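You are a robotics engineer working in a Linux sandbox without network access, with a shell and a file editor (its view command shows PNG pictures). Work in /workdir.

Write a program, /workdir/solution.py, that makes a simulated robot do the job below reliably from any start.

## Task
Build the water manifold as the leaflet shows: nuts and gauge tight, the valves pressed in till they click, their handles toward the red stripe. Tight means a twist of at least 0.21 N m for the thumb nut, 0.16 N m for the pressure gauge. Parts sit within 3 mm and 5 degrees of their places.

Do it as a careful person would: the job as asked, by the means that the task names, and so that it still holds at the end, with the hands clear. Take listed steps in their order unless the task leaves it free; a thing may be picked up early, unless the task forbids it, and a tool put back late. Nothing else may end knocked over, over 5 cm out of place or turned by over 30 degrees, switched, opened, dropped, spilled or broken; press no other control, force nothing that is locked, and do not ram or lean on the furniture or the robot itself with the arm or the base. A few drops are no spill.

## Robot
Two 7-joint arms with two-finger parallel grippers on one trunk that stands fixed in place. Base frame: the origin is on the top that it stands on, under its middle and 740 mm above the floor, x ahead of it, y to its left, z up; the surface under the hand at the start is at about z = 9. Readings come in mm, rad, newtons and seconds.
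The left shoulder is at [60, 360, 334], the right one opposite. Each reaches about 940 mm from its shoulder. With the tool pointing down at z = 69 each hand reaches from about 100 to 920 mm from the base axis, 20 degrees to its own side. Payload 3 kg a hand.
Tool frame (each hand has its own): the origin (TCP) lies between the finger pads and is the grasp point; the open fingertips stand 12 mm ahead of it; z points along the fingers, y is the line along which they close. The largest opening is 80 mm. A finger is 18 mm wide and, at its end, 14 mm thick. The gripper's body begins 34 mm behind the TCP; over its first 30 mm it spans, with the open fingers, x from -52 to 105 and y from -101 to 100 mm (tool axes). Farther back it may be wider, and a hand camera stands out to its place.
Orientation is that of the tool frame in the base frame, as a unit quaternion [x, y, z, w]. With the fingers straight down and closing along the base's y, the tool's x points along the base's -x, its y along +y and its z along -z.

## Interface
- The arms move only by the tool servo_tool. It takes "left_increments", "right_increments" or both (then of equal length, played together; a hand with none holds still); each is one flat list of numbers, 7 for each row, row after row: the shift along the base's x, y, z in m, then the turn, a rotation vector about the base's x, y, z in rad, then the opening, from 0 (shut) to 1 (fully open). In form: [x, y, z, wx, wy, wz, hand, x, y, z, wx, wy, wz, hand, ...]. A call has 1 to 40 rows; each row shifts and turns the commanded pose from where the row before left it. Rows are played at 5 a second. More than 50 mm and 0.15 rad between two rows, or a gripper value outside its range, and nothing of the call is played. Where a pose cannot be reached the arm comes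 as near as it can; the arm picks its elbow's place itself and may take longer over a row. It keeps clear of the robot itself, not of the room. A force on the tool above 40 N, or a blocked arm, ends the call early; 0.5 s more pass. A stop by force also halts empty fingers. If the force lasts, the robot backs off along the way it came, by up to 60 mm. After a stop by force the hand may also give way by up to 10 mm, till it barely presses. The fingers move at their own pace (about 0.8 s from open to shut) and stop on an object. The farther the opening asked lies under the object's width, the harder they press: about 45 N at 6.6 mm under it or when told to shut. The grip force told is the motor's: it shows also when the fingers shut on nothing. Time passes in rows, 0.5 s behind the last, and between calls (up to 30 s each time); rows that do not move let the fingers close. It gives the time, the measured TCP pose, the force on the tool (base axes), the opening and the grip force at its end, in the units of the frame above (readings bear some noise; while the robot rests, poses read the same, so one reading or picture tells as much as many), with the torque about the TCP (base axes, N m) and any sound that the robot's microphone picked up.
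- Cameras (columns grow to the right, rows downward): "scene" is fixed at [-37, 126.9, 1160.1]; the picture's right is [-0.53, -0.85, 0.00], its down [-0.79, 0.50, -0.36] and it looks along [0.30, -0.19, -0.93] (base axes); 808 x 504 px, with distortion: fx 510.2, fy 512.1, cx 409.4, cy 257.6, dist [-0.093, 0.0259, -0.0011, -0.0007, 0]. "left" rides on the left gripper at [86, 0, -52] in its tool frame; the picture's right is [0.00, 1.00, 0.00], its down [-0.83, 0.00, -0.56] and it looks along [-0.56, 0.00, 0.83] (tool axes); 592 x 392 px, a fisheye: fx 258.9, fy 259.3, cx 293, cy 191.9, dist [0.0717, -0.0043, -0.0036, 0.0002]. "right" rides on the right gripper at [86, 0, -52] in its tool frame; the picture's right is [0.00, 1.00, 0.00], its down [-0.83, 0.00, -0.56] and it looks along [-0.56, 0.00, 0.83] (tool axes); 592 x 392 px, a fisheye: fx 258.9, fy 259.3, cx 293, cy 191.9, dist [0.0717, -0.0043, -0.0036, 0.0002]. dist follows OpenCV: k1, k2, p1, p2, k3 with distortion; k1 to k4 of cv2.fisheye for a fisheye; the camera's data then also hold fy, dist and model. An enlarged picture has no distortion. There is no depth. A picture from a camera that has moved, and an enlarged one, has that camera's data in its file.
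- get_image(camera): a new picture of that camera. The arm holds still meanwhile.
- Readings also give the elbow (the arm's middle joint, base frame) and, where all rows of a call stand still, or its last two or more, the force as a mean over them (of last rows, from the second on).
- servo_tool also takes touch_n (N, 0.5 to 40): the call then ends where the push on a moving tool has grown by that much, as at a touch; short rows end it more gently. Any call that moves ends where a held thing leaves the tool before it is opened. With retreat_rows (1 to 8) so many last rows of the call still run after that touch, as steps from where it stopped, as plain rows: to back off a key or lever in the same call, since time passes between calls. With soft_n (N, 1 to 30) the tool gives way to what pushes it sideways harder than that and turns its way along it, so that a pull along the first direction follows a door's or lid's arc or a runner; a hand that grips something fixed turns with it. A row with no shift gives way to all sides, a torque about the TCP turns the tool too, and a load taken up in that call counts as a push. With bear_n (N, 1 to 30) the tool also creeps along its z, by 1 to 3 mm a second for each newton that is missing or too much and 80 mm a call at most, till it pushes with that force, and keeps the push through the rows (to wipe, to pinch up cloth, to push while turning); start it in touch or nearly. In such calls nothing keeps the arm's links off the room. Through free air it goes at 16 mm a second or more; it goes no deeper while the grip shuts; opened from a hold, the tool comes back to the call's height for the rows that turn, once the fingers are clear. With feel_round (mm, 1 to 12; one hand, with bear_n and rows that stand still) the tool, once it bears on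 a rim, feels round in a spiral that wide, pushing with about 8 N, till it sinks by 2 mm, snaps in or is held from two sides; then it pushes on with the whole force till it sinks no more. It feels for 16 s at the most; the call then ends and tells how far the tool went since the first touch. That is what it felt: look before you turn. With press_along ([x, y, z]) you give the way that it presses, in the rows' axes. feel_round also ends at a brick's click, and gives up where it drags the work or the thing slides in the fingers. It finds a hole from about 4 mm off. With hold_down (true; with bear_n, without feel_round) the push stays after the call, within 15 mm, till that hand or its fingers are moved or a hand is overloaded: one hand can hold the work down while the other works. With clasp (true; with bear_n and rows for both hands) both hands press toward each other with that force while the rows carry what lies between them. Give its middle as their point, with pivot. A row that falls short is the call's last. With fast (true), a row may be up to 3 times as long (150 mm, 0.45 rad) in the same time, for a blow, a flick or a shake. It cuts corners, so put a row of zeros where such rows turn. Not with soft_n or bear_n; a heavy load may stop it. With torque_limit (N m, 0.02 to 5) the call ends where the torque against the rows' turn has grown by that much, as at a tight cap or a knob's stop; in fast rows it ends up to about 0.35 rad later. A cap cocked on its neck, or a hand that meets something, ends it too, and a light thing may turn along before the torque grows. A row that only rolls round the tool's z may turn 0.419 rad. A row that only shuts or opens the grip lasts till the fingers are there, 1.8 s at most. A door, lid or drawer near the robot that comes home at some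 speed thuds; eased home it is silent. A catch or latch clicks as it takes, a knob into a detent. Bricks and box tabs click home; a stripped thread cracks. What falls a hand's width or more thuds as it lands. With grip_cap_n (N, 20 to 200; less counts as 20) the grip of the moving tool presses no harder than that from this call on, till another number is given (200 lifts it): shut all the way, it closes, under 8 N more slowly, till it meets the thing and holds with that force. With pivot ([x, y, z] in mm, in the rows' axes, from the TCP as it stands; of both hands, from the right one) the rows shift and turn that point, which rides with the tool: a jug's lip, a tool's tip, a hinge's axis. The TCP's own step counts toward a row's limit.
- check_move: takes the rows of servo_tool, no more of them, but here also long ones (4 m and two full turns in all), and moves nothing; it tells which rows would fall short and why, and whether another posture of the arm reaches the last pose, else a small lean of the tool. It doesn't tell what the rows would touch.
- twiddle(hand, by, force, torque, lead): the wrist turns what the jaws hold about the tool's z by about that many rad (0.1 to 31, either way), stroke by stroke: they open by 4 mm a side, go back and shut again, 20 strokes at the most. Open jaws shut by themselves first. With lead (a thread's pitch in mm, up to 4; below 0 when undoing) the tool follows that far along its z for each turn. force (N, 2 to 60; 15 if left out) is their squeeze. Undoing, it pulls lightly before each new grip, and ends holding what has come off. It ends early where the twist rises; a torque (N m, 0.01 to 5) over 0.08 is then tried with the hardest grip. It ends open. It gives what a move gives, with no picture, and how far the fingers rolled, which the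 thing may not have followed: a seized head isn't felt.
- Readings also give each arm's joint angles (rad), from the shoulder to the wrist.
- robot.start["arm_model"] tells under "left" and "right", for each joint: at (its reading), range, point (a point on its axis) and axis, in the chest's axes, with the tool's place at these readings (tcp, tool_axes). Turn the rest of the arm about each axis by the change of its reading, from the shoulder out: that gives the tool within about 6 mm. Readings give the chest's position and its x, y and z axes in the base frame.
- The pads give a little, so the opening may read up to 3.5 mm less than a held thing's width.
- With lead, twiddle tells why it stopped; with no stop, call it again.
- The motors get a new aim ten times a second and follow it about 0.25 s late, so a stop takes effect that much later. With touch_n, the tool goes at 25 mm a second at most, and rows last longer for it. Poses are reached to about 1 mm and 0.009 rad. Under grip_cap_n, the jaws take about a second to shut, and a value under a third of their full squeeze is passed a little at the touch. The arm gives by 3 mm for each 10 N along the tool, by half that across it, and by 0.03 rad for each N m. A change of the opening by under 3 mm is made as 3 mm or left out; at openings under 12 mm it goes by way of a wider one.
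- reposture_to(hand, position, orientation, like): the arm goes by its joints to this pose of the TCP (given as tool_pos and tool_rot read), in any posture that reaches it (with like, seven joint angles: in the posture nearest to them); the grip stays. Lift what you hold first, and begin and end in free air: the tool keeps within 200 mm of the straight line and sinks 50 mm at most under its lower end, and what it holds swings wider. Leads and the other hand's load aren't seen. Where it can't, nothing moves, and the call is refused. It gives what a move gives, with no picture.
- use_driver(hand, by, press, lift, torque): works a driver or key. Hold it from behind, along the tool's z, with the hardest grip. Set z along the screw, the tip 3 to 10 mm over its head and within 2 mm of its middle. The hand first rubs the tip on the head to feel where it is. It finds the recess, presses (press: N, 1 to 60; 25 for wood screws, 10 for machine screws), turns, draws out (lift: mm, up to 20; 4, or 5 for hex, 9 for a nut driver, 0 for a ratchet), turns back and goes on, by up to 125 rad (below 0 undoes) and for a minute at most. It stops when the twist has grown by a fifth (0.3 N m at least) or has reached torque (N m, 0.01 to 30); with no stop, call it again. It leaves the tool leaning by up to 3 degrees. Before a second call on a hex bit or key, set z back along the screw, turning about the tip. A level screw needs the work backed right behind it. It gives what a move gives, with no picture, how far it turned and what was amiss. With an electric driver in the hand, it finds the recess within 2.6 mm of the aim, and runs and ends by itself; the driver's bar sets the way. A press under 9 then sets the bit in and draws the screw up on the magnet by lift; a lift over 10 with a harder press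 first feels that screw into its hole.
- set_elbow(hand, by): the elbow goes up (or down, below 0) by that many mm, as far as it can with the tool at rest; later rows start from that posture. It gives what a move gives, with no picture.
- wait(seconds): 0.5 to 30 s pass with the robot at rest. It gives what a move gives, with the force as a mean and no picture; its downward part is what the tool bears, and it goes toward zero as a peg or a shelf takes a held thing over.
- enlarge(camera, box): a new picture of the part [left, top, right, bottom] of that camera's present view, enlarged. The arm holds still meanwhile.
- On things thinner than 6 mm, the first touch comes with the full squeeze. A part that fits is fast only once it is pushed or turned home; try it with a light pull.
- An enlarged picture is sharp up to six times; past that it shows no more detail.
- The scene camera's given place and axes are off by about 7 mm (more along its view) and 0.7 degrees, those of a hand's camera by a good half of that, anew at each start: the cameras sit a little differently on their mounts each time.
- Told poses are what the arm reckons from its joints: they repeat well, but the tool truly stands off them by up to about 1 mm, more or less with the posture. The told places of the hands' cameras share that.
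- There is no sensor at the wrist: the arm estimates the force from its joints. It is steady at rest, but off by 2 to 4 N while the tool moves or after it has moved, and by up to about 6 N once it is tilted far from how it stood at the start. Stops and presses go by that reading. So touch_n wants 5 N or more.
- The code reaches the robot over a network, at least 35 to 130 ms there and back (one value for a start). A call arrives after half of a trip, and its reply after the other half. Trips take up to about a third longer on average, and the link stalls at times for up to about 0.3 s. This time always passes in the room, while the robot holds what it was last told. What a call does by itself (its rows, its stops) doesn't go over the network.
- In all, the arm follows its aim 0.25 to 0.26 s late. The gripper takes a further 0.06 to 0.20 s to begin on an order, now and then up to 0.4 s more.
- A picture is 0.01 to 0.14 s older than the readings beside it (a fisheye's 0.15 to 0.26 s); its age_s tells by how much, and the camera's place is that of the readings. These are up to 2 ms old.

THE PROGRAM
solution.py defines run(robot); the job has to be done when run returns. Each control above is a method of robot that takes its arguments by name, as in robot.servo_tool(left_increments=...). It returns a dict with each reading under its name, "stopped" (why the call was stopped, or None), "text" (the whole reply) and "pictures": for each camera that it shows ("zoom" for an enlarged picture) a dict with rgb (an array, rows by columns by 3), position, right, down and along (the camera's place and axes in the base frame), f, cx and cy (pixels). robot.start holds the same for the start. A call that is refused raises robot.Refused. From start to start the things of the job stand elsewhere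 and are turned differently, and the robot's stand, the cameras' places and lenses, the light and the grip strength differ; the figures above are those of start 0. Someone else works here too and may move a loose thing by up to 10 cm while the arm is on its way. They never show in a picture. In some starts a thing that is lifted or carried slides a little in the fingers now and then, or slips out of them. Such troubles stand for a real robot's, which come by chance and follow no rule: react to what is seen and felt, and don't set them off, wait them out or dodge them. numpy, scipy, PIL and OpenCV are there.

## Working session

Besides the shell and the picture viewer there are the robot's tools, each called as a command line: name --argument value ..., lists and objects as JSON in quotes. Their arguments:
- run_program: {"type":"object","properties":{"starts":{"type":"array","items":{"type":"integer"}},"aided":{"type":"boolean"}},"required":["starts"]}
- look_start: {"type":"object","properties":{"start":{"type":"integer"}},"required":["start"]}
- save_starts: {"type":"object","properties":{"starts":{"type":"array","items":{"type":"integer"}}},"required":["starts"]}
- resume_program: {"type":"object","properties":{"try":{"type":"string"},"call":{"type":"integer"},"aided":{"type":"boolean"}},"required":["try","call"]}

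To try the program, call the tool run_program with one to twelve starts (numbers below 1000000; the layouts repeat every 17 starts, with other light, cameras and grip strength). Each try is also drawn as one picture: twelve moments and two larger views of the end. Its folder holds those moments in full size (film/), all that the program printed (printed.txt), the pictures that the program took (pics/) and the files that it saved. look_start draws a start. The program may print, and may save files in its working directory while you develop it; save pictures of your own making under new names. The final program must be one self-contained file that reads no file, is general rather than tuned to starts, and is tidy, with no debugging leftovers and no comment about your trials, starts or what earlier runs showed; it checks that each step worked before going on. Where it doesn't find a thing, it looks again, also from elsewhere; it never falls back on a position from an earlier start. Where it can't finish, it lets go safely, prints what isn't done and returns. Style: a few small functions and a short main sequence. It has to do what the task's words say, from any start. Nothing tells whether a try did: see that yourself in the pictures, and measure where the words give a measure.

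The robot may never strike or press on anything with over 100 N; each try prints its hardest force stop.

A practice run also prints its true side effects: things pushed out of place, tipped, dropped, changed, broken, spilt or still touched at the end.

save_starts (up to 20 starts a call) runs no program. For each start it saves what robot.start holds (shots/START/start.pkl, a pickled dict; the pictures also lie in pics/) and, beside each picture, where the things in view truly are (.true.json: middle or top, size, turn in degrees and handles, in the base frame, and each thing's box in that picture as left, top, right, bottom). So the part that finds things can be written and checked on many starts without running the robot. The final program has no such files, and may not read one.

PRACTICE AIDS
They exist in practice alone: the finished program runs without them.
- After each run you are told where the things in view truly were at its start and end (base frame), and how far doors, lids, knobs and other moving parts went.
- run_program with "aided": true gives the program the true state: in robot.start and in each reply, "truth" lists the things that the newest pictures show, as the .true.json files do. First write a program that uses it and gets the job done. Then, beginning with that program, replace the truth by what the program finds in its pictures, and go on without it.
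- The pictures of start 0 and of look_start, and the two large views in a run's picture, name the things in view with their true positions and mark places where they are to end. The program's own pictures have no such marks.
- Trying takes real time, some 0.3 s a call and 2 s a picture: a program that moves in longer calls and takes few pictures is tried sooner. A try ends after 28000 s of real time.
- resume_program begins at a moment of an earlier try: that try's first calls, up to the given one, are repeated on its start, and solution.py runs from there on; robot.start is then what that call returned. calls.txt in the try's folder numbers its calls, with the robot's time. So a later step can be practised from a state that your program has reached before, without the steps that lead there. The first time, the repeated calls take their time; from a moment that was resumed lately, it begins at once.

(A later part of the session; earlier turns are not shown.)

```bash
cd /workdir && cat src/move.py src/plan.py
```

```text
# ---------------------------------------------------------------- free moves

DOWN = spin(Y, np.pi)


class Cell:
    """The arms and what is known of the room."""

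    def __init__(self, robot):
        readings = dict(robot.start)
        self.arms = [Arm(robot, readings, name) for name in ("left", "right")]
        self.fixtures = [(TABLE, np.eye(4)), (POLE, np.eye(4))]
        self.unseen = [([box(None, (100, 900), (-900, 1100), (0, 130)), box(None, (560, 900), (-900, 1100), (0, 255))],
                        np.eye(4)), (WALLS, shift(280, min(290, self.arms[1].T[1, 3] + 670)))]
        self.parts = []
        self.plate = None
        self.rng = np.random.default_rng(0)

    def other(self, arm):
        return self.arms[arm is self.arms[0]]

    def things(self, without=None):
        """All that stands still."""
        held = [arm.load for arm in self.arms]
        return (self.fixtures + [arm.foot for arm in self.arms]
                + [(p.kind.shape, p.T) for p in self.parts if p.T is not None and p not in [without, *held]])

    def look(self, arm, points=None):
        """A picture from a hand that knows where the robot itself is in it."""
        view = arm.picture(points)
        view.arm, view.tool, other = arm, view.told @ inv(arm.camera), self.other(arm)
        view.robot = ([(hand_shape(round(arm.gap))[:3], view.tool), (hand_shape(round(other.gap)), other.T)]
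                      + arm.body()[1:6] + arm.body()[9:] + other.body()[1:])
        return view

    def room(self, arm, q, shape=None, with_other=False, without=None):
        """How much room the hand, its load and the links have in each posture."""
        other, shape, things = self.other(arm), shape or arm.shape(), self.things(without) + self.unseen
        tools, links = arm.chain.forward(q)[0], arm.chain.links(q)
        theirs = other.chain.links(other.q[None])[0, [*range(7), 8, 9]] if with_other else other.chain.point[1:2]
        things += other.body()[:1] * with_other
        room = [gaps(shape, tools, things + [(BALL, pose(arm.chain.point[1]))], 100),
                gaps(shape, tools, [other.foot] + [(BALL, pose(p)) for p in theirs], 100) - 12,
                np.linalg.norm(links[:, :7, None] - theirs, axis=3).min((1, 2)) - ARMS_APART]
        room += [solid.height(apply(inv(T), links[:, :8])).max(2).min(1) - LINK_RADIUS
                 for solids, T in things if T is not arm.foot[1] for solid in solids]
        return np.min(room, 0)


def leg_is_free(cell, arm, a, b, ends):
    """Whether the straight way in joint space has room; ends are the postures that may have less, with theirs."""
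    q = np.linspace(a, b, int(np.abs(b - a).max() / 0.04) + 3)
    places = arm.chain.forward(q)[0][:, :3, 3]
    need = np.min([np.minimum(arm.berth, room - 3 + 50 * np.abs(q - end)[:, :4].max(1)) for end, room in ends], 0)
    return (places[:, 2].min() > min(places[0, 2], places[-1, 2]) - 35
            and np.linalg.norm(places - np.linspace(places[0], places[-1], len(q)), axis=1).max() < 170
            and (cell.room(arm, q, with_other=True) > need).all())


def find_way(cell, arm, goal):
    """Postures that lead from the arm's own to the goal posture, or None."""
    ends = np.array([arm.q, goal])
    tight = list(zip(ends, cell.room(arm, ends, with_other=True)))
    if tight[1][1] < 2:
        return None
    if leg_is_free(cell, arm, *ends, tight):
        return [goal]
    near, rng = np.repeat(ends, 15, 0), cell.rng
    near = arm.chain.follow(np.array([pose(p) for p in rng.uniform((-40, -60, 30), (120, 60, 200), (30, 3))])
                            @ arm.chain.forward(near)[0], near)[0]
    mixed = near[rng.integers(15, size=200)] + rng.random((200, 1)) * (near[rng.integers(15, 30, 200)] - near[:15].mean(0))
    mixed = np.vstack([near, mixed + rng.normal(size=(200, 7)) * rng.uniform(0, 0.4, (200, 1))]).clip(arm.chain.low, arm.chain.high)
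    nodes = np.vstack([ends, mixed[cell.room(arm, mixed, with_other=True) > arm.berth][:100]])
    lengths = np.linalg.norm((nodes[:, None] - nodes) * [2, 2, 2, 2, 1, 1, .5], axis=2) ** 1.3 + 1
    lengths[0, 1], checked = np.inf, set()
    for _ in range(150):
        total, before = dijkstra(lengths, indices=0, return_predecessors=True)
        if np.isinf(total[1]):
            break
        way = [1]
        while way[0]:
            way.insert(0, before[way[0]])
        for leg in itertools.pairwise(way):
            if leg not in checked and not leg_is_free(cell, arm, *nodes[list(leg)], tight):
                lengths[leg] = np.inf
                break
            checked.add(leg)
        else:
            return list(nodes[way[1:]])
    return None


def swing_to(cell, arm, q):
    way = find_way(cell, arm, q)
    if way is None:
        raise Trouble(f"the {arm.name} arm has no free way")
    for posture in way:
        arm.swing(posture)


def first_that_works(action, options):
    """Carry out the action with the first of the options with which it works; that option."""
    for option in options:
        with contextlib.suppress(Trouble):
            action(*option)
            return option
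    raise Trouble("no way was found")


def park(cell, arm, clear_of):
    """Fold an arm up, away from the given points."""
    q = np.array([[a, lean, 0, bend, 0, np.pi - lean - bend, roll] for a in np.radians(np.arange(-90, 91, 10))
                  for lean, bend in ((-0.5, 2.4), (-0.9, 2.4), (-0.8, 2.0)) for roll in (-1.5, 0)])
    q = q[cell.room(arm, q, with_other=True) > 20]
    own = np.hstack([arm.chain.links(q), arm.chain.forward(q)[0][:, None, :3, 3]])
    spare = np.linalg.norm(own[:, :, None] - clear_of, axis=3).min(2) - ARMS_APART + 15
    cost = np.abs(q - arm.q).sum(1) + (200 / spare.clip(1, 200)).sum(1)
    first_that_works(swing_to, [(cell, arm, posture) for posture in q[np.argsort(cost)[:5]]])


def travel(cell, arm, q):
    """Bring an arm to a posture through free air; the other arm makes way."""
    other, swept = cell.other(arm), np.linspace(arm.q, q, 6)[1:]
    wanted = np.vstack([*arm.chain.links(swept), arm.chain.forward(swept)[0][:, :3, 3]])
    taken = np.vstack([other.chain.links(other.q[None])[0], other.T[:3, 3]])
    if np.linalg.norm(wanted[:, None] - taken, axis=2).min() < 270:
        with contextlib.suppress(Trouble):
            park(cell, other, wanted)
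    swing_to(cell, arm, q)


def viewpoints(cell, arm, target, distance, leans):
    """Tool poses and postures that look at a point, the direction of each look, and its cost."""
    sight = apply(arm.camera, [0, -0.12 * distance, distance])
    tools = np.array([pose(target) @ spin(Z, yaw) @ spin(Y, 0.48 - lean) @ DOWN @ pose(-sight)
                      for lean in leans for yaw in np.radians(np.arange(0, 360, 30) + cell.rng.uniform(0, 30))])
    q, strain = arm.chain.solve(tools)
    ways = unit((tools @ arm.camera)[:, :3, 3] - target)
    hidden = first_hit(cell.things(), target + 50 * ways, ways)[0] < distance
    cost = strain + 0.3 * np.abs(q - arm.q).max(1) + 10 * hidden + np.where(cell.room(arm, q) < 25, np.inf, 0)
    return tools, q, ways, cost


def go_look(cell, arms, target, distance, leans, extra=lambda tools, ways: 0):
    """Bring the best placed of the arms to where its camera looks at a point; that arm."""
    options = []
    for arm, farther in itertools.product(arms, (0, 130)):
        tools, q, ways, cost = viewpoints(cell, arm, np.array(target, float), distance + farther, leans)
        options += zip(cost + extra(tools, ways) + farther / 20, itertools.repeat(arm), q)
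    options.sort(key=lambda option: option[0])
    _, arm, _ = first_that_works(travel, [(cell, arm, q) for cost, arm, q in options[:8] if cost < 40])
    arm.rest()
    return arm


# ---------------------------------------------------------------- the parts and how they can be held

SPARE, TIGHT, BACK = 12, 6, 60


def pinches(point, closing, width, cost, depths=(0, 4, 8)):
    """Grasps across a thing from all sides: the tool's pose in the thing's frame, the width and the cost."""
    first = -Z if abs(closing[2]) < 0.5 else X
    for y, angle, depth in itertools.product((closing, -closing), np.radians(np.arange(0, 360, 15)), depths):
        z = apply(spin(y, angle), first)
        yield pose(point - depth * z, np.array([np.cross(y, z), y, z]).T), width, cost + depth ** 2 / 50


def round_pinches(point, width, cost, depths=(0, 4, 8), step=30):
    for angle in np.radians(np.arange(0, 180, step)):
        yield from pinches(point, apply(spin(Z, angle), X), width, cost, depths)


class Kind(Looks):
    """A kind of part: how it looks, lies, is held and goes in."""

    def __init__(self, name, shape, step, ups, turns, grasps, lean):
        super().__init__(shape, step)
        self.name, self.ups, self.lean = name, ups, lean
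        self.hover = shift(z=40 + self.radius / 4)
        self.turns = np.array([spin(Z, 2 * np.pi * k / turns) for k in range(turns)])
        self.grasps, self.widths, self.costs = (np.array(column) for column in zip(*grasps))
        fits = self.room_for(2, np.eye(4), [(shape, np.eye(4))]) > 0
        self.grasps, self.widths, self.costs = self.grasps[fits], self.widths[fits], self.costs[fits]

    def bulk(self, T):
        return [Solid(None, apply(T, solid.points)) for solid in self.shape if solid.colour != "bore"]

    def room_for(self, spare, T, things):
        """The room that a hand, opened by so much more than needed, has at each grasp of a part at T."""
        room = np.zeros(len(self.grasps))
        for width in set(self.widths):
            room[self.widths == width] = gaps(hand_shape(min(80, int(width) + spare), BACK), T @ self.grasps[self.widths == width], things, 12)
        return room

    def beside(self, hold, width):
        """The added cost of each grasp while the other hand has this hold."""
        room = self.room_for(SPARE, np.eye(4), [(hand_shape(width + SPARE, BACK), hold)])
        return np.where(room > 3, (12 - room) / 4, np.inf)

    @functools.cache
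    def beside_grasp(self, k):
        return self.beside(self.grasps[k], int(self.widths[k]))


def bar_kind(colour):
    grasps = [grasp for y in (8, -20, 36, -50, 66) for grasp in pinches((0, y, 20), X, 29, abs(y - 8) / 12, (0, 6, 11))]
    grasps += [*pinches((0, 8, 15), Z, 30, 1, (2,)), *pinches((0, -52, 15), Z, 30, 5, (2,))]
    grasps += [grasp for y in PORTS[1:] for grasp in round_pinches((0, y, 42.5), 28, 4, (0,))]
    return Kind(f"{colour} bar", bar_shape(colour), 8, [Z, X, -X], 1, grasps, 0.8)


def valve_kind(colour):
    grasps = [*round_pinches(Z * 4.5, 15, 0.5, step=15), *round_pinches(Z * 62, 22, 1.5, step=15), *pinches(Z * 33.4, Z, 67, 2),
              *pinches(Z * 44, Y, 23, 0), *pinches((6, 0, 44), X, 35, 1), *pinches((6, 0, 30), X, 35, 1)]
    return Kind(f"{colour} valve", valve_shape(colour), 3.5, [Y, -Y, X, Z, -Z], 1, grasps, 0.28)


@functools.cache
def kinds():
    strap = [grasp for x in (0, -25, 25, -50, 50) for grasp in pinches((x, 0, 13), Y, 24, abs(x) / 40, (2, 5, 8))]
    strap += [grasp for x in (0, -42, 42) for grasp in pinches((x, 0, 13), Z, 8, 1, (2,))]
    gauge = [*round_pinches(Z * 31, 50, 0, (0, 4, 12)), *round_pinches(Z * 8, 19, 1, (0, 4)), *pinches(Z * 21, Z, 42, 3, (0,))]
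    nut = [*round_pinches(Z * 13, 31, 0, (2.5, 8)), *round_pinches(Z * -2, 17, 2, (0,))]
    return {kind.name: kind for kind in [
        bar_kind("red"), bar_kind("blue"), valve_kind("red"), valve_kind("blue"),
        Kind("gauge", GAUGE, 4, [Z, -Z, X + Z], 12, gauge, 0.1), Kind("strap", STRAP, 4.5, [Z, -Z, Y], 2, strap, 0.8),
        Kind("nut", NUT, 3, [Z, -Z, X], 12, nut, 0.1)]}


class Part:
    def __init__(self, kind, T=None):
        self.kind, self.T, self.placed, self.tries = kind, T, False, 0

    @property
    def middle(self):
        return apply(self.T, self.kind.centre)


# ---------------------------------------------------------------- choosing grasps

HANDOVER = 4


def reach_costs(cell, arm, tools, aside, without=None):
    """Postures for tool poses shifted aside, and the cost of reaching both those and the poses themselves."""
    if not len(tools):
        return np.zeros((0, 7)), np.zeros(0)
    q, cost = arm.chain.solve(tools)
    q_aside, reached = arm.chain.follow(aside, q, 16)
    wrist = hand_shape(40)[-1:]
    room = np.minimum(cell.room(arm, q, wrist, without=without), cell.room(arm, q_aside, wrist, without=without))
    room = np.minimum(room, gaps(hand_shape(40), aside, [cell.other(arm).foot]) - 10)
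    return q_aside, np.where(reached & (room > 5), (cost + arm.chain.strain(q_aside)) / 2 + 10 / room.clip(5), np.inf)


def placings(cell, arm, kind, goals, holds, widths):
    """For each hold the cost of putting the part at its best goal, which goal that is, and the posture above it."""
    tools = goals[None] @ holds[:, None]
    room = np.array([gaps(hand_shape(int(width) + TIGHT, BACK), row, cell.things(), 10) if -hold[2, 2] > math.cos(kind.lean)
                     else np.zeros(len(goals)) for row, hold, width in zip(tools, holds, widths)])
    cost, q = np.full(room.shape, np.inf), np.zeros((*room.shape, 7))
    q[room > 0.8], cost[room > 0.8] = reach_costs(cell, arm, tools[room > 0.8], kind.hover @ tools[room > 0.8])
    best = cost.argmin(1)
    return cost.min(1) + 20 * (1 + holds[:, 2, 2]), best, q[np.arange(len(holds)), best]


def prospects(cell, kind, goals):
    """For each arm what each grasp will cost till the part is at a goal, with one handover at most."""
    direct = {arm: placings(cell, arm, kind, goals, kind.grasps, kind.widths)[0] + kind.costs for arm in cell.arms}
    upright = np.flatnonzero(kind.grasps[:, 2, 2] < -0.99)
    return {arm: np.min([direct[arm]] + [kind.costs + HANDOVER + kind.beside_grasp(int(k)) + direct[cell.other(arm)][k]
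                                         for k in upright if direct[cell.other(arm)][k] < np.inf], 0)
            for arm in cell.arms}


def pickings(cell, part, goals):
    """The ways to pick a part up that lead to a goal, best first: arm, grasp, opening and the posture before it."""
    kind, options, later = part.kind, [], prospects(cell, part.kind, goals)
    wide, narrow = (kind.room_for(spare, part.T, cell.things(part)) for spare in (SPARE, TIGHT))
    ks = np.flatnonzero(narrow > 1)
    for arm in cell.arms:
        tools = part.T @ kind.grasps[ks]
        postures, costs = reach_costs(cell, arm, tools, tools @ shift(z=-BACK), part)
        costs += (3 - wide[ks]).clip(0, 5) + 3 * (1 + tools[:, 2, 2]) + cell.rng.random(len(ks)) * 2 * (part.tries - 1)
        for i in np.argsort(costs + np.minimum(later[arm][ks], 12))[:min(30, np.isfinite(costs).sum())]:
            k = int(ks[i])
            twice = kind.costs[k] + HANDOVER + np.min(kind.beside_grasp(k) + later[cell.other(arm)])
            opening = kind.widths[k] + (SPARE if wide[k] > min(2, narrow[k] - 0.5) else TIGHT)
            options.append((costs[i] + min(later[arm][k], twice), arm, k, opening, postures[i]))
    return [option[1:] for option in sorted(options, key=lambda option: option[0]) if option[0] < 60]


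def meeting(cell, giver, grasp):
    """Where the giver should hold its part for the other hand to take a grasp: the cost and both postures."""
    taker = cell.other(giver)
    poses = np.tile(np.eye(4), (3000, 1, 1))
    poses[:, :3, :3] = Rotation.random(3000, random_state=0).as_matrix()
    poses[:, :3, 3] = cell.rng.uniform((280, -170, 130), (470, 170, 270), (3000, 3)) - poses[:, :3, :3] @ giver.load.kind.centre
    ease = sum(((poses @ hold)[:, :3, 2] * unit(poses[:, :3, 3] - arm.chain.point[0] - 200 * Z)).sum(1)
               for arm, hold in ((giver, giver.hold), (taker, grasp)))
    poses = poses[np.argsort(-ease)[:120]]
    q_giver, cost = giver.chain.solve(poses @ giver.hold)
    q_taker, more = reach_costs(cell, taker, poses @ grasp, poses @ grasp @ shift(z=-BACK))
    room = np.minimum(cell.room(giver, q_giver), gaps(hand_shape(80, BACK), poses @ grasp, cell.things()))
    links = np.linalg.norm(giver.chain.links(q_giver)[:, :7, None] - taker.chain.links(q_taker)[:, None, :7], axis=3).min((1, 2))
    cost = np.where((room > giver.berth) & (links > ARMS_APART + 50), cost + more + poses[:, 2, 3] / 100, np.inf)
    k = cost.argmin()
    return cost[k], q_giver[k], q_taker[k]
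```

```bash
cd /workdir && cat src/work.py src/main.py
```

```text
# ---------------------------------------------------------------- taking parts

HELD, SLIPPED = [.04, .04, .04, .01, .03, .02], [1, .04, 1, .01, 1, .02]


def look_about(cell, place, distance, *views):
    """Pictures of a place from two sides, with those that there are already."""
    def from_aside(_, ways):
        return 6 * (1 - ways[:, 2]) + sum(25 * np.maximum(0, ways @ unit(view.T[:3, 3] - place) - 0.8) for view in views)

    while len(views) < 2:
        views += (cell.look(go_look(cell, cell.arms, place, distance, (0.1, 0.4, 0.65, 0.9), from_aside)),)
    return views


def seek_missing(cell, place):
    """Seek the parts whose place is not known: about a place, then on the whole bench."""
    if any(part.T is None for part in cell.parts):
        with contextlib.suppress(Trouble):
            find_parts(cell, look_about(cell, place * [1, 1, 0], 330), place, (220, 220))
    if any(part.T is None for part in cell.parts):
        find_parts(cell, overview(cell, cell.rng.uniform(-70, 70, 2)), apply(cell.plate.T, (40, 0, 0)), (400, 740))


def inspect(cell, part):
    """Look at a part from two sides and learn how it, and what lies about it, stands now."""
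    middle = part.middle
    views = look_about(cell, middle, 210 + part.kind.radius / 2)
    for other in cell.parts:
        if other.T is not None and not other.placed and np.linalg.norm(other.middle - middle) < 150 + other.kind.radius:
            mask_known(views, cell.things(other))
            if other is part or other.kind.match(views, other.T[None])[1] > 0.8:
                other.T = search(other.kind, views, cell.things(other), apply(other.T, [other.kind.heart]), other.T)
    find_parts(cell, views, middle, (140, 140))
    if part.T is None or np.linalg.norm(part.middle - middle) > 40:
        seek_missing(cell, middle)
        raise Trouble(f"the {part.kind.name} has been moved")


def close_up(cell, arm, kind, T):
    arm.rest()
    return cell.look(arm, apply(T, kind.corners))


def grasp(arm, part, k):
    """From before a grasp: go in, close the fingers and see that they hold the part."""
    before, opening, goal, width = arm.T, arm.opening, part.T @ part.kind.grasps[k], part.kind.widths[k]
    if not arm.slide(goal @ shift(z=-BACK / 3), touch_n=8)["stopped"]:
        arm.slide(goal, touch_n=8)
    if apart(arm.T, goal)[0] < 3.5:
        arm.grip(0)
        if -4.5 < arm.gap - width < 4:
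            arm.load, arm.width = part, arm.gap
            arm.hold = part.kind.grasps[k] @ pose((inv(goal) @ arm.T)[:3, 3] * [1, 0, 1])
            return
        arm.grip(opening)
    arm.slide(before, touch_n=15)
    raise Trouble(f"the {part.kind.name} was not where the fingers went")


def measure_hold(cell, arm, *views):
    """See how the part lies between the fingers, where it may have slid or tipped; the picture of that."""
    arm.rest()
    if arm.gap < arm.width - 4:
        raise Trouble(f"the {arm.load.kind.name} has slipped out")
    kind, views, things = arm.load.kind, [cell.look(arm), *views], cell.things()
    T, quality = kind.fit(views, arm.T @ inv(arm.hold), things, slack_along(arm.T, HELD), (5, 3, 2, 1.2))
    note("hold", kind.name, (inv(arm.T) @ T - inv(arm.hold))[:3, 3], np.degrees(rotvec(inv(arm.T) @ T @ arm.hold)), "q %.2f" % quality, err(cell, kind, T))
    if quality < 0.5:
        slid = [arm.T @ pose((0, 0, z), Y * tip) @ inv(arm.hold) for z in (0, 7) for tip in np.radians(np.arange(-30, 31, 10))]
        best = max((kind.fit(views, each, things, slack_along(arm.T, SLIPPED), (8, 4, 2, 1.2)) for each in slid), key=lambda fit: fit[1])
        note("slid?", (inv(arm.T) @ best[0] - inv(arm.hold))[:3, 3], np.degrees(rotvec(inv(arm.T) @ best[0] @ arm.hold)), "q %.2f" % best[1], err(cell, kind, best[0]))
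        T = best[0] if best[1] > quality + 0.25 else T
    arm.hold = inv(T) @ arm.T
    return views[0]


def pick_up(cell, kind, goals):
    """Take up a loose part of a kind in a way that leads to one of the goals."""
    def approach(arm, k, opening, q):
        note("pick", kind.name, arm.name, opening, kind.grasps[k][:3, 3], kind.grasps[k][:3, 2], (part.T @ kind.grasps[k])[:3, 2])
        arm.grip(opening)
        travel(cell, arm, q)

    loose = [part for part in cell.parts if part.kind is kind and not part.placed and part.T is not None]
    if not loose:
        seek_missing(cell, goals[0, :3, 3])
        raise Trouble(f"no {kind.name} was to be seen")
    part = min(loose, key=lambda part: (np.linalg.norm(part.middle - goals[0, :3, 3]) > 70, part.tries))
    part.tries += 1
    inspect(cell, part)
    arm, k, _, _ = first_that_works(approach, pickings(cell, part, goals)[:10])
    T, quality = kind.fit([close_up(cell, arm, kind, part.T)], part.T, cell.things(part), LEVEL)
    note("last look", (T - part.T)[:3, 3], np.degrees(rotvec(T @ inv(part.T))), "q %.2f" % quality, err(cell, kind, T))
    if quality < 0.35:
        raise Trouble(f"the {kind.name} has been moved")
    part.T = T
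    grasp(arm, part, k)
    if arm.slide(shift(z=15) @ arm.T, touch_n=15)["stopped"] and arm.gap > arm.width - 4:
        let_go(arm, TIGHT)
        raise Trouble(f"the {kind.name} is stuck")
    arm.slide(shift(z=kind.radius / 4) @ arm.T @ shift(z=-BACK * 0.7), 8, touch_n=20)
    measure_hold(cell, arm)


def hand_over(cell, giver, goals):
    """Pass the part to the other hand, which takes it by a grasp that leads to a goal."""
    def meet(k, q_giver, q_taker):
        note("meet", kind.widths[k], kind.grasps[k][:3, 3], kind.grasps[k][:3, 2], giver.chain.forward(q_giver[None])[0][0][:3, 2:].T)
        taker.grip(kind.widths[k] + SPARE)
        travel(cell, giver, q_giver)
        swing_to(cell, taker, q_taker)

    part, kind, taker = giver.load, giver.load.kind, cell.other(giver)
    costs = prospects(cell, kind, goals)[taker] + kind.beside(giver.hold, round(giver.gap) + 1)
    options = [(k, *meeting(cell, giver, kind.grasps[k])) for k in np.argsort(costs)[:4] if costs[k] < np.inf]
    options.sort(key=lambda option: costs[option[0]] + option[1])
    k, _, _ = first_that_works(meet, [(k, *postures) for k, cost, *postures in options if cost < 60])
    view = close_up(cell, taker, kind, giver.T @ inv(giver.hold))
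    measure_hold(cell, giver, view)
    T = giver.T @ inv(giver.hold)
    part.T, quality = kind.fit([view], T, [], FREE * 0.03)
    note("taker sees", (inv(T) @ part.T)[:3, 3], np.degrees(rotvec(inv(T) @ part.T)), "q %.2f" % quality, err(cell, kind, part.T))
    if kind.beside(giver.hold, round(giver.gap) - 4)[k] == np.inf:
        raise Trouble(f"the {kind.name} has slid in the fingers")
    grasp(taker, part, k)
    let_go(giver, SPARE)
    measure_hold(cell, taker)


def fetch(cell, kind, goals):
    """Get a part of a kind into a hand that can put it at one of the goals; that arm."""
    if not any(arm.load for arm in cell.arms):
        pick_up(cell, kind, goals)
    for _ in range(4):
        arm = max(cell.arms, key=lambda arm: bool(arm.load))
        if placings(cell, arm, kind, goals, arm.hold[None], [arm.gap])[0][0] < 30:
            return arm
        hand_over(cell, arm, goals)
    raise Trouble(f"the {kind.name} cannot be brought to its place")


def let_go(arm, spare):
    """Open the fingers and draw back."""
    arm.load.T, arm.load = arm.T @ inv(arm.hold), None
    arm.grip(max(arm.width + spare, arm.gap))
    arm.slide(arm.T @ shift(z=-BACK), 10)


def set_down(cell, arm):
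    """Lay what the hand holds on a free spot of the bench."""
    kind, spots = arm.load.kind, grid(cell.plate.T[:3, 3], (180, 540), 60).reshape(-1, 3)
    poses = shift(z=2) @ rest_poses(kind, spots)[::3]
    poses = poses[gaps(kind.shape, poses, cell.things()[1:]) > 45]
    poses = poses[gaps(hand_shape(round(arm.gap) + SPARE, BACK), poses @ arm.hold, cell.things(), 12) > 1]
    tools = poses[cell.rng.permutation(len(poses))[:150]] @ arm.hold
    q, cost = reach_costs(cell, arm, tools, kind.hover @ tools)
    best = np.argsort(cost + np.linalg.norm(tools[:, :2, 3] - (400, 0), axis=1) / 100)[:5]
    first_that_works(travel, [(cell, arm, q[k]) for k in best if cost[k] < np.inf])
    arm.slide(shift(z=-15) @ inv(kind.hover) @ arm.T, 3, touch_n=6)
    let_go(arm, SPARE)


def recover(cell, keep):
    """After trouble: seek a part that has left the fingers, and keep or lay down one that has not."""
    for arm in cell.arms:
        if arm.load:
            arm.grip(0)
            if arm.gap < arm.width - 4:
                arm.load.T, arm.load = None, None
                arm.grip(80)
                seek_missing(cell, arm.T[:3, 3])
            elif not keep:
                set_down(cell, arm)


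# ---------------------------------------------------------------- putting parts in

PITCH = 1.5


@dataclasses.dataclass
class Step:
    """One part to put in: its seat on its base, how high over it the part enters and rests, and what makes it fast."""
    name: str
    base: str
    seat: np.ndarray
    enters: float
    rests: float = 0
    fasten: object = None


def aim(cell, arm, base, seat):
    """See the held part and its place in the same picture; the tool's pose with the part seated."""
    view = measure_hold(cell, arm)
    others = [thing for thing in cell.things() if thing[1] is not base.T] + [(arm.load.kind.shape, arm.T @ inv(arm.hold))]
    place, fits = base.kind.fit([view], base.T, others, np.diag([.1, .1, .02, .002, .002, .005]), (3, 2, 1.2))
    note("aim", (place @ seat - base.T @ seat)[:3, 3], "q %.2f" % fits)
    return place @ seat @ arm.hold


def put_in(cell, arm, base, step):
    """Bring the held part over its place and lower it till it rests there; the tool's pose with the part seated."""
    kind = arm.load.kind
    _, (k,), (q,) = placings(cell, arm, kind, base.T @ step.seat @ kind.turns, arm.hold[None], [arm.gap])
    seat = step.seat @ kind.turns[k]
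    travel(cell, arm, q)
    for height in (step.enters + 10, step.enters + 3):
        seated = aim(cell, arm, base, seat)
        arm.slide(shift(z=height) @ seated, 4, touch_n=8)
    arm.slide(shift(z=step.rests - 3) @ seated, 2, touch_n=6)
    note("left", (arm.T - seated)[:3, 3])
    if (arm.T - seated)[2, 3] > step.rests + 2.5:
        arm.play((0, 0, 0), (0, 0, 0), 3, bear_n=8, feel_round=3, press_along=[0, 0, -1])
        note("left after feeling", (arm.T - seated)[:3, 3])
    if (arm.T - seated)[2, 3] > step.rests + 2.5 or arm.gap < arm.width - 4:
        arm.slide(kind.hover @ arm.T, touch_n=15)
        raise Trouble(f"the {kind.name} does not go in")
    return seated


def screw(torque, arm, seated):
    """Start the part on its thread under a light push, see that it has caught, and turn it down till it is tight."""
    seat, roll = seated @ inv(arm.hold), np.clip(arm.chain.high[6] - arm.q[6] - 0.1, 0.5, 2.4)
    arm.play((0, 0, 0), -Z * roll / 20, 20, bear_n=6, pivot=((arm.T @ inv(arm.hold) - arm.T)[:3, 3] * [1, 1, 0]).tolist())
    started = arm.T
    note("started", (arm.T - seated)[:3, 3])
    reply = arm.slide(shift(z=6) @ started, 0.6, touch_n=9)
    note("pull", reply["stopped"], (arm.T - started)[:3, 3])
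    arm.slide(started, 1, touch_n=6)
    for _ in range(4):
        reply = arm.call("twiddle", hand=arm.name, by=float(np.clip(4.5 * (arm.T - seated)[2, 3], 8, 28)), lead=0.9 * PITCH, torque=torque)
        note("left", (arm.T - seated)[:3, 3])
        if "twist" in (reply["stopped"] or ""):
            return True
    return False


def press(arm, seated):
    """Push the part home till it clicks."""
    for force in (30, 37):
        reply = arm.slide(shift(z=-15) @ seated, 1, touch_n=force)
        note("left", (arm.T - seated)[:3, 3])
        if "snap" in reply["text"] or "click" in reply["text"]:
            return True
    return False


def sits(cell, arm, part, goal):
    """Whether pictures from two sides show the part at its goal."""
    arm.rest()
    views = look_about(cell, apply(goal, part.kind.centre), 180 + part.kind.radius / 2, cell.look(arm))
    part.T, quality = part.kind.fit(views, goal, cell.things(part), np.diag([.3, .3, .3, .05, .05, .3]), (5, 3, 2, 1.2))
    distance, angle = apart(part.T, goal)
    note("sits", part.kind.name, (part.T - goal)[:3, 3], np.degrees(rotvec(part.T @ inv(goal))), "q %.2f" % quality, err(cell, part.kind, part.T))
    return quality > 0.35 and distance < 2.8 and angle < 0.08


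def install(cell, step):
    """Fetch a part, put it in, make it fast and see that it sits."""
    kind = kinds()[step.name]
    base = next((part for part in cell.parts if part.kind.name == step.base), cell.plate)
    goals = base.T @ step.seat @ kind.turns
    arm = fetch(cell, kind, goals)
    part, seated = arm.load, put_in(cell, arm, base, step)
    fast = step.fasten and step.fasten(arm, seated)
    let_go(arm, TIGHT + 1)
    goal = min(goals, key=lambda goal: apart(goal, part.T)[1])
    part.placed = sits(cell, arm, part, goal) and (fast or not step.fasten) or bool(fast)
    if not part.placed:
        raise Trouble(f"the {kind.name} does not sit in its place")


STEPS = [Step("blue bar", "plate", shift(45, 0, 26.2), 18), Step("red bar", "plate", shift(-45, 0, 26.2), 18),
         *(Step("strap", "plate", shift(0, y, 47.2), 24) for y in STUDS),
         *(Step("nut", "plate", shift(0, y, 64), 16, 8, functools.partial(screw, 0.33)) for y in STUDS),
         Step("gauge", "blue bar", shift(0, GAUGE_PORT, 37.8), 8, 4.5, functools.partial(screw, 0.27)),
         *(Step(f"{colour} valve", f"{colour} bar", pose((0, y, 30.8), Z * np.pi), 15, 7, press)
           for colour in ("blue", "red") for y in PORTS)]


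def persist(cell, action, *arguments):
    """Try an action till it works, eight times at most."""
    for attempt in range(8):
        try:
            return action(cell, *arguments)
        except Trouble as trouble:
            print(f"Trouble: {trouble}")
            note("TROUBLE", trouble)
            with contextlib.suppress(Trouble):
                recover(cell, keep=attempt % 2 == 0)
    raise Trouble("given up")


def run(robot):
    cell, todo = Cell(robot), list(STEPS)
    cell.start = robot.start
    with contextlib.suppress(Trouble):
        survey(cell)
        while todo:
            save(cell, "s%d" % (13 - len(todo)))
            persist(cell, install, todo[0])
            todo.pop(0)
    for arm in cell.arms:
        with contextlib.suppress(Trouble):
            recover(cell, keep=False)
            park(cell, arm, arm.T[None, :3, 3])
    print("Not done: " + ", ".join(step.name for step in todo) if todo else "The manifold is built.")
    final(cell)
```

```bash
cd /workdir && cat src/view.py src/see.py
```

```text
# ---------------------------------------------------------------- pictures

TONES = {"red": (162, 52, 47), "blue": (57, 92, 137), "brass": (182, 142, 57), "pale": (207, 200, 192),
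         "dark": (67, 65, 64), "brown": (132, 102, 72), "bore": (32, 32, 34), "print": (200, 195, 188),
         "grey": (142, 142, 138), "wood": (202, 177, 132), "steel": (150, 130, 100)}


class View:
    """One picture with the pose of its camera."""

    def __init__(self, picture, mount=np.eye(4)):
        axes = np.array([picture["right"], picture["down"], picture["along"]]).T
        self.told = pose(picture["position"], Rotation.from_matrix(axes).as_matrix())
        self.T = self.told @ mount
        self.rgb = picture["rgb"]
        self.soft = cv2.GaussianBlur(self.rgb.astype(np.float32), (0, 0), 0.8) + 12
        self.f = np.array([picture["f"], picture.get("fy", picture["f"])])
        self.centre = np.array([picture["cx"], picture["cy"]])
        self.dist = picture["dist"] if picture.get("model") == "fisheye" else None

    def bend(self, angle):
        """Image radius, in focal lengths, of a ray this far off the axis."""
        if self.dist is None:
            return np.tan(np.minimum(angle, 1.5))
        return angle * np.polyval([*self.dist[::-1], 1], np.minimum(angle, 1.5) ** 2)

    def project(self, points, camera=None):
        p = apply(inv(self.T if camera is None else camera), points)
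        r = np.hypot(p[..., 0], p[..., 1]) + 1e-9
        return self.centre + self.f * p[..., :2] * (self.bend(np.arctan2(r, p[..., 2])) / r)[..., None]

    def rays(self, pixels):
        q = (np.asarray(pixels, float) - self.centre) / self.f
        angles = np.linspace(0, 1.5, 1500)
        angle = np.interp(np.linalg.norm(q, axis=-1), self.bend(angles), angles)[..., None]
        return np.concatenate([unit(q) * np.sin(angle), np.cos(angle)], -1) @ self.T[:3, :3].T

    def on_level(self, pixels, z):
        rays = self.rays(pixels)
        return self.T[:3, 3] + rays * ((z - self.T[2, 3]) / rays[..., 2:])

    def inside(self, pixels, margin=2):
        return ((pixels > margin) & (pixels < np.array(self.rgb.shape[1::-1]) - margin - 1)).all(-1)

    def sample(self, image, pixels):
        return cv2.remap(image, pixels.astype(np.float32), None, cv2.INTER_LINEAR, borderMode=cv2.BORDER_REPLICATE)


def first_hit(things, eye, rays):
    """The depth and the solid that each ray meets first; eye is one point, or one for each ray."""
    depth, met = np.full(len(rays), np.inf), np.full(len(rays), None)
    for solids, T in things:
        origins, ways = np.broadcast_arrays(apply(inv(T), eye), rays @ T[:3, :3])
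        for solid in solids:
            towards = solid.centre - origins
            i = np.flatnonzero((towards ** 2).sum(1) - (towards * ways).sum(1) ** 2 < solid.radius ** 2)
            if len(i):
                entry = solid.entry(origins[i], ways[i])
                nearer = entry < depth[i]
                depth[i[nearer]], met[i[nearer]] = entry[nearer], solid
    return depth, met


def visible_outline(view, shape, T, others, step):
    """Outline points that nothing hides, their outward directions, and how the colour changes there."""
    eye, things = view.T[:3, 3], [(shape, T), *others]
    rims = [(solid, *solid.outline(apply(inv(T), eye), step)) for solid in shape if solid.colour != "steel"]
    points, out = (np.vstack([rim[k] for rim in rims]) for k in (1, 2))
    owner, depth = np.concatenate([[rim[0]] * len(rim[1]) for rim in rims]), np.linalg.norm(apply(T, points) - eye, axis=1)
    (near, on), (next_to, beside) = (first_hit(things, eye, unit(apply(T, points + side * out) - eye)) for side in (-0.2, 1))
    own, shown, other = (np.array([solid.colour if solid else "wood" for solid in solids], object) for solids in (owner, on, beside))
    keep = (view.inside(view.project(apply(T, points)), 4) & ((on == owner) | (near > depth - 1) & (shown == own)) & (next_to > depth - 8)
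            & (own != other) & np.isin(other, list(TONES)))
    change = np.log([np.divide(TONES[a], TONES[b]) for a, b in zip(own[keep], other[keep])]).reshape(-1, 3)
    return points[keep], out[keep], unit(change - 0.7 * change.mean(1, keepdims=True))


def find_edges(view, shape, T, others, reach, step):
    """For each outline point the nearby place in the picture where its colour ends."""
    points, out, change = visible_outline(view, shape, T, others, step)
    if not len(points):
        return points, np.zeros((0, 2)), np.zeros((0, 2)), np.zeros(0)
    pixels = view.project(apply(T, points))
    per_mm = view.project(apply(T, points + out)) - pixels
    scale = np.linalg.norm(per_mm, axis=1)
    n = int(np.clip(reach * np.median(scale), 3, 40)) + 3
    offsets = np.arange(-n, n + 1)
    lines = view.sample(view.soft, pixels[:, None] + offsets[None, :, None] * unit(per_mm)[:, None])
    fall = -np.gradient(np.einsum("ijk,ik->ij", np.log(lines), change), axis=1)
    best = (fall * (1 - 0.5 * (offsets / n) ** 2))[:, 3:-3].argmax(1) + 3
    rows, about = np.arange(len(best))[:, None], best[:, None] + np.arange(-3, 4)
    steps = np.abs(np.diff(lines[rows, about], axis=1)).sum(2) ** 2 + 1e-6
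    place = offsets[best] + steps @ np.arange(-2.5, 3) / steps.sum(1)
    a, b, c = fall[rows, about[:, 2:5]].T
    weight = np.clip((b - 0.006) / 0.02, 0, 1) * (b >= np.maximum(a, c))
    return points, pixels + place[:, None] * unit(per_mm), per_mm / scale[:, None] ** 2, weight


def misfit(view, edges, T, camera=None):
    """How far (mm) each outline point lies from the edge that was found for it."""
    points, pixels, normal, _ = edges
    return ((view.project(apply(T, points), camera) - pixels) * normal).sum(1)


# ---------------------------------------------------------------- recognising things

COLOURS = ["red", "blue", "brass", "pale", "dark", "brown", "bore", "print"]
SHOWS_AS = {"grey": "pale", "steel": "pale"}
SIGHTS = np.array([(math.cos(2.4 * k) * math.sqrt(1 - z * z), math.sin(2.4 * k) * math.sqrt(1 - z * z), z)
                   for k, z in enumerate(np.linspace(1, -1, 160))])


def covered(view, things):
    """For each colour the pixels where the things show it, or show something that is no part of the job."""
    height, width = view.rgb.shape[:2]
    pixels = np.stack(np.meshgrid(np.arange(1, width + 2, 3), np.arange(1, height + 2, 3)), -1)
    met = first_hit(things, view.T[:3, 3], view.rays(pixels).reshape(-1, 3))[1]
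    masks = np.zeros((len(met), len(COLOURS)), np.uint8)
    for solid in set(met) - {None}:
        colour = SHOWS_AS.get(solid.colour, solid.colour)
        masks[met == solid] = [colour in (None, "print", c) or (c == "print" and colour != "wood") for c in COLOURS]
    masks = ndimage.maximum_filter(masks.reshape(*pixels.shape[:2], -1), (3, 3, 1))
    return masks.repeat(3, 0).repeat(3, 1)[:height, :width] > 0


def colour_maps(view):
    """For each colour how much each pixel speaks for it (1) or against it (-1)."""
    red, green, blue = np.moveaxis(np.log(view.soft), 2, 0)
    tones = np.dstack([(red + green + blue) / 3, red - green, green - blue])
    lit = tones[tones[..., 0] > np.median(tones[..., 0]) - 0.3]
    wood = np.median(lit[lit[:, 2] > np.percentile(lit[:, 2], 97) - 0.13], 0)
    light, redness, yellowness = np.moveaxis(tones - wood, 2, 0)
    is_red, is_blue = (redness - 0.3) / 0.15, (-redness - yellowness - 0.55) / 0.15
    plain = np.minimum((-yellowness - 0.085) / 0.04, np.minimum(-is_red, -is_blue))
    maps = dict(red=is_red, blue=is_blue, brass=(yellowness - 0.2) / 0.1, bore=(-light - 0.6) / 0.2,
                pale=np.minimum(plain, (light + 0.5) / 0.1), dark=np.minimum(plain + 0.5, (-light - 0.25) / 0.1),
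                brown=np.minimum((redness - light / 3 - 0.1) / 0.05, -plain), print=np.max([plain, is_red, is_blue], 0))
    in_circle = view.rays(np.stack(np.meshgrid(*map(np.arange, light.shape[::-1])), -1)) @ view.T[:3, 2] > 0.45
    return np.dstack([maps[c] for c in COLOURS]).clip(-1, 1) * in_circle[..., None]


class Looks:
    """How a shape looks from all sides: points on it with their colours, and a rim of points beside it."""

    def __init__(self, shape, step):
        corners = np.vstack([solid.points for solid in shape])
        self.shape, self.centre = shape, (corners.min(0) + corners.max(0)) / 2
        self.radius = np.linalg.norm(corners - self.centre, axis=1).max()
        main = max(shape, key=lambda solid: solid.hull.volume)
        self.colour, self.heart = SHOWS_AS.get(main.colour, main.colour), main.centre
        self.corners, self.step = corners[ConvexHull(corners).vertices], step

    @functools.cache
    def seen_from(self, k):
        across = unit(np.cross(SIGHTS[k], (0.31, 0.73, 0.61)))
        steps = np.arange(-self.radius - self.step, self.radius + 2 * self.step, self.step)
        grid = self.centre + steps[:, None, None] * across + steps[:, None] * np.cross(SIGHTS[k], across)
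        start = grid.reshape(-1, 3) + 2 * self.radius * SIGHTS[k]
        depth, met = first_hit([(self.shape, np.eye(4))], start, np.tile(-SIGHTS[k], (len(start), 1)))
        on = np.isfinite(depth)
        depth = ndimage.minimum_filter(depth.reshape(grid.shape[:2]), 3).ravel().clip(np.where(on, depth, 0))
        rim = np.isfinite(depth) & ~on
        points = np.vstack([start[i] - depth[i, None] * SIGHTS[k] for i in (on, rim)])
        colours = [solid.colour for solid in met[on]] + [self.colour] * rim.sum()
        weights = [0.2 if solid.colour == "steel" else 1 for solid in met[on]] + [-0.7] * rim.sum()
        return points, np.array([COLOURS.index(SHOWS_AS.get(c, c)) for c in colours]), np.array(weights)

    def match(self, views, poses):
        """For each pose the evidence for it and how much could have been seen, both in whole sights."""
        evidence, seen = np.zeros((2, len(poses)))
        usual = np.abs(self.seen_from(0)[2]).sum()
        for view in views:
            eyes = np.einsum("ni,nij->nj", view.T[:3, 3] - poses[:, :3, 3], poses[:, :3, :3]) - self.centre
            sights, middles = (eyes @ SIGHTS.T).argmax(1), poses[:, :3, :3] @ self.centre + poses[:, :3, 3]
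            worth = np.clip((330 + self.radius ** 2 / 200 - np.linalg.norm((middles - view.T[:3, 3])[:, :2], axis=1)) / 120, 0, 1)
            for k in np.unique(sights[worth > 0]):
                (points, colours, weights), i = self.seen_from(int(k)), (sights == k) & (worth > 0)
                pixels = view.project(points @ poses[i, :3, :3].swapaxes(1, 2) + poses[i, None, :3, 3])
                column, row = np.moveaxis(np.rint(pixels).astype(int), 2, 0)
                inside = view.inside(pixels, 0)
                values = view.maps[row * inside, column * inside, colours] * inside
                evidence[i] += values @ weights * worth[i] / usual
                seen[i] += (values != 0) @ np.abs(weights) * worth[i] / usual
        return evidence, seen

    def share(self, views, T):
        """The evidence for a pose as a share of what could be seen."""
        evidence, seen = self.match(views, T[None])
        return evidence[0] / max(seen[0], 0.5)

    def distinct(self, views, poses, count):
        """The best matching poses that differ from one another."""
        poses, kept = poses[np.argsort(-self.match(views, poses)[0])], []
        marks = np.array([[*solid.centre, 1] for solid in self.shape] + [[*self.corners[0], 1]] * (len(self.shape) == 1)) @ poses.swapaxes(1, 2)
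        while len(poses) and len(kept) < count:
            kept.append(poses[0])
            differs = np.linalg.norm(marks - marks[0], axis=2).max(1) > 8
            poses, marks = poses[differs], marks[differs]
        return np.array(kept)

    def moved(self, poses, steps):
        """The poses after shifts (mm) and turns (in 1/50 rad) about the shape's middle."""
        result = np.array(poses)
        result[..., :3, :3] = Rotation.from_rotvec(steps[..., 3:] / 50).as_matrix() @ poses[..., :3, :3]
        result[..., :3, 3] += (poses - result)[..., :3, :3] @ self.centre + steps[..., :3]
        return result

    def climb(self, views, poses, slack):
        """Improve the match of each pose by small random steps along a few of its own axes."""
        rng, count = np.random.default_rng(0), len(poses)
        spread = np.repeat([8 + self.radius / 6, min(20, 800 / self.radius)], 3)
        for reach in np.geomspace(1, 0.1, 12):
            steps = rng.normal(size=(count, 24, 6)) * spread * reach * (rng.random((count, 24, 6)) < 0.35)
            steps = (steps.reshape(count, 48, 3) @ poses[:, :3, :3].swapaxes(1, 2)).reshape(-1, 6) @ slack.T
            steps[::24] = 0
            trials = self.moved(np.repeat(poses, 24, 0), steps)
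            poses = trials[24 * np.arange(count) + self.match(views, trials)[0].reshape(count, 24).argmax(1)]
        return poses

    def fit(self, views, T, others, slack, reaches=(4, 2, 1.2)):
        """The pose near T whose outline fits the edges in the pictures, and the share of the outline that does."""
        def misfits(x):
            return np.concatenate([misfit(view, found, self.moved(T, slack @ x)) for view, found in zip(views, edges)])

        x = np.zeros(6)
        for reach in reaches:
            edges = [find_edges(view, self.shape, self.moved(T, slack @ x), others + view.robot, reach, min(self.step / 3, 3))
                     for view in views]
            weights = np.concatenate([found[3] for found in edges])
            if len(weights) < 12:
                return T, 0.0
            x = robust_fit(misfits, x, weights, reach)
        return self.moved(T, slack @ x), float(np.mean(weights * (np.abs(misfits(x)) < reaches[-1] / 2)))


def robust_fit(misfits, x, weights, reach):
    """The small x that makes the weighted misfits least, heeding little those that are far off."""
    for _ in range(3):
        heed = np.sqrt(weights / (1 + (misfits(x) * 3 / reach) ** 2))
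        x = least_squares(lambda x: np.concatenate([misfits(x) * heed, 0.1 * x]), x, method="lm", max_nfev=8 * len(x)).x
    return x


def slack_along(T, shares):
    """How freely (0 to 1) a pose may shift along and turn about the axes of T."""
    return np.kron(np.eye(2), T[:3, :3]) * shares


FREE, LEVEL = np.eye(6), np.diag([1, 1, .004, .002, .002, 1])
```

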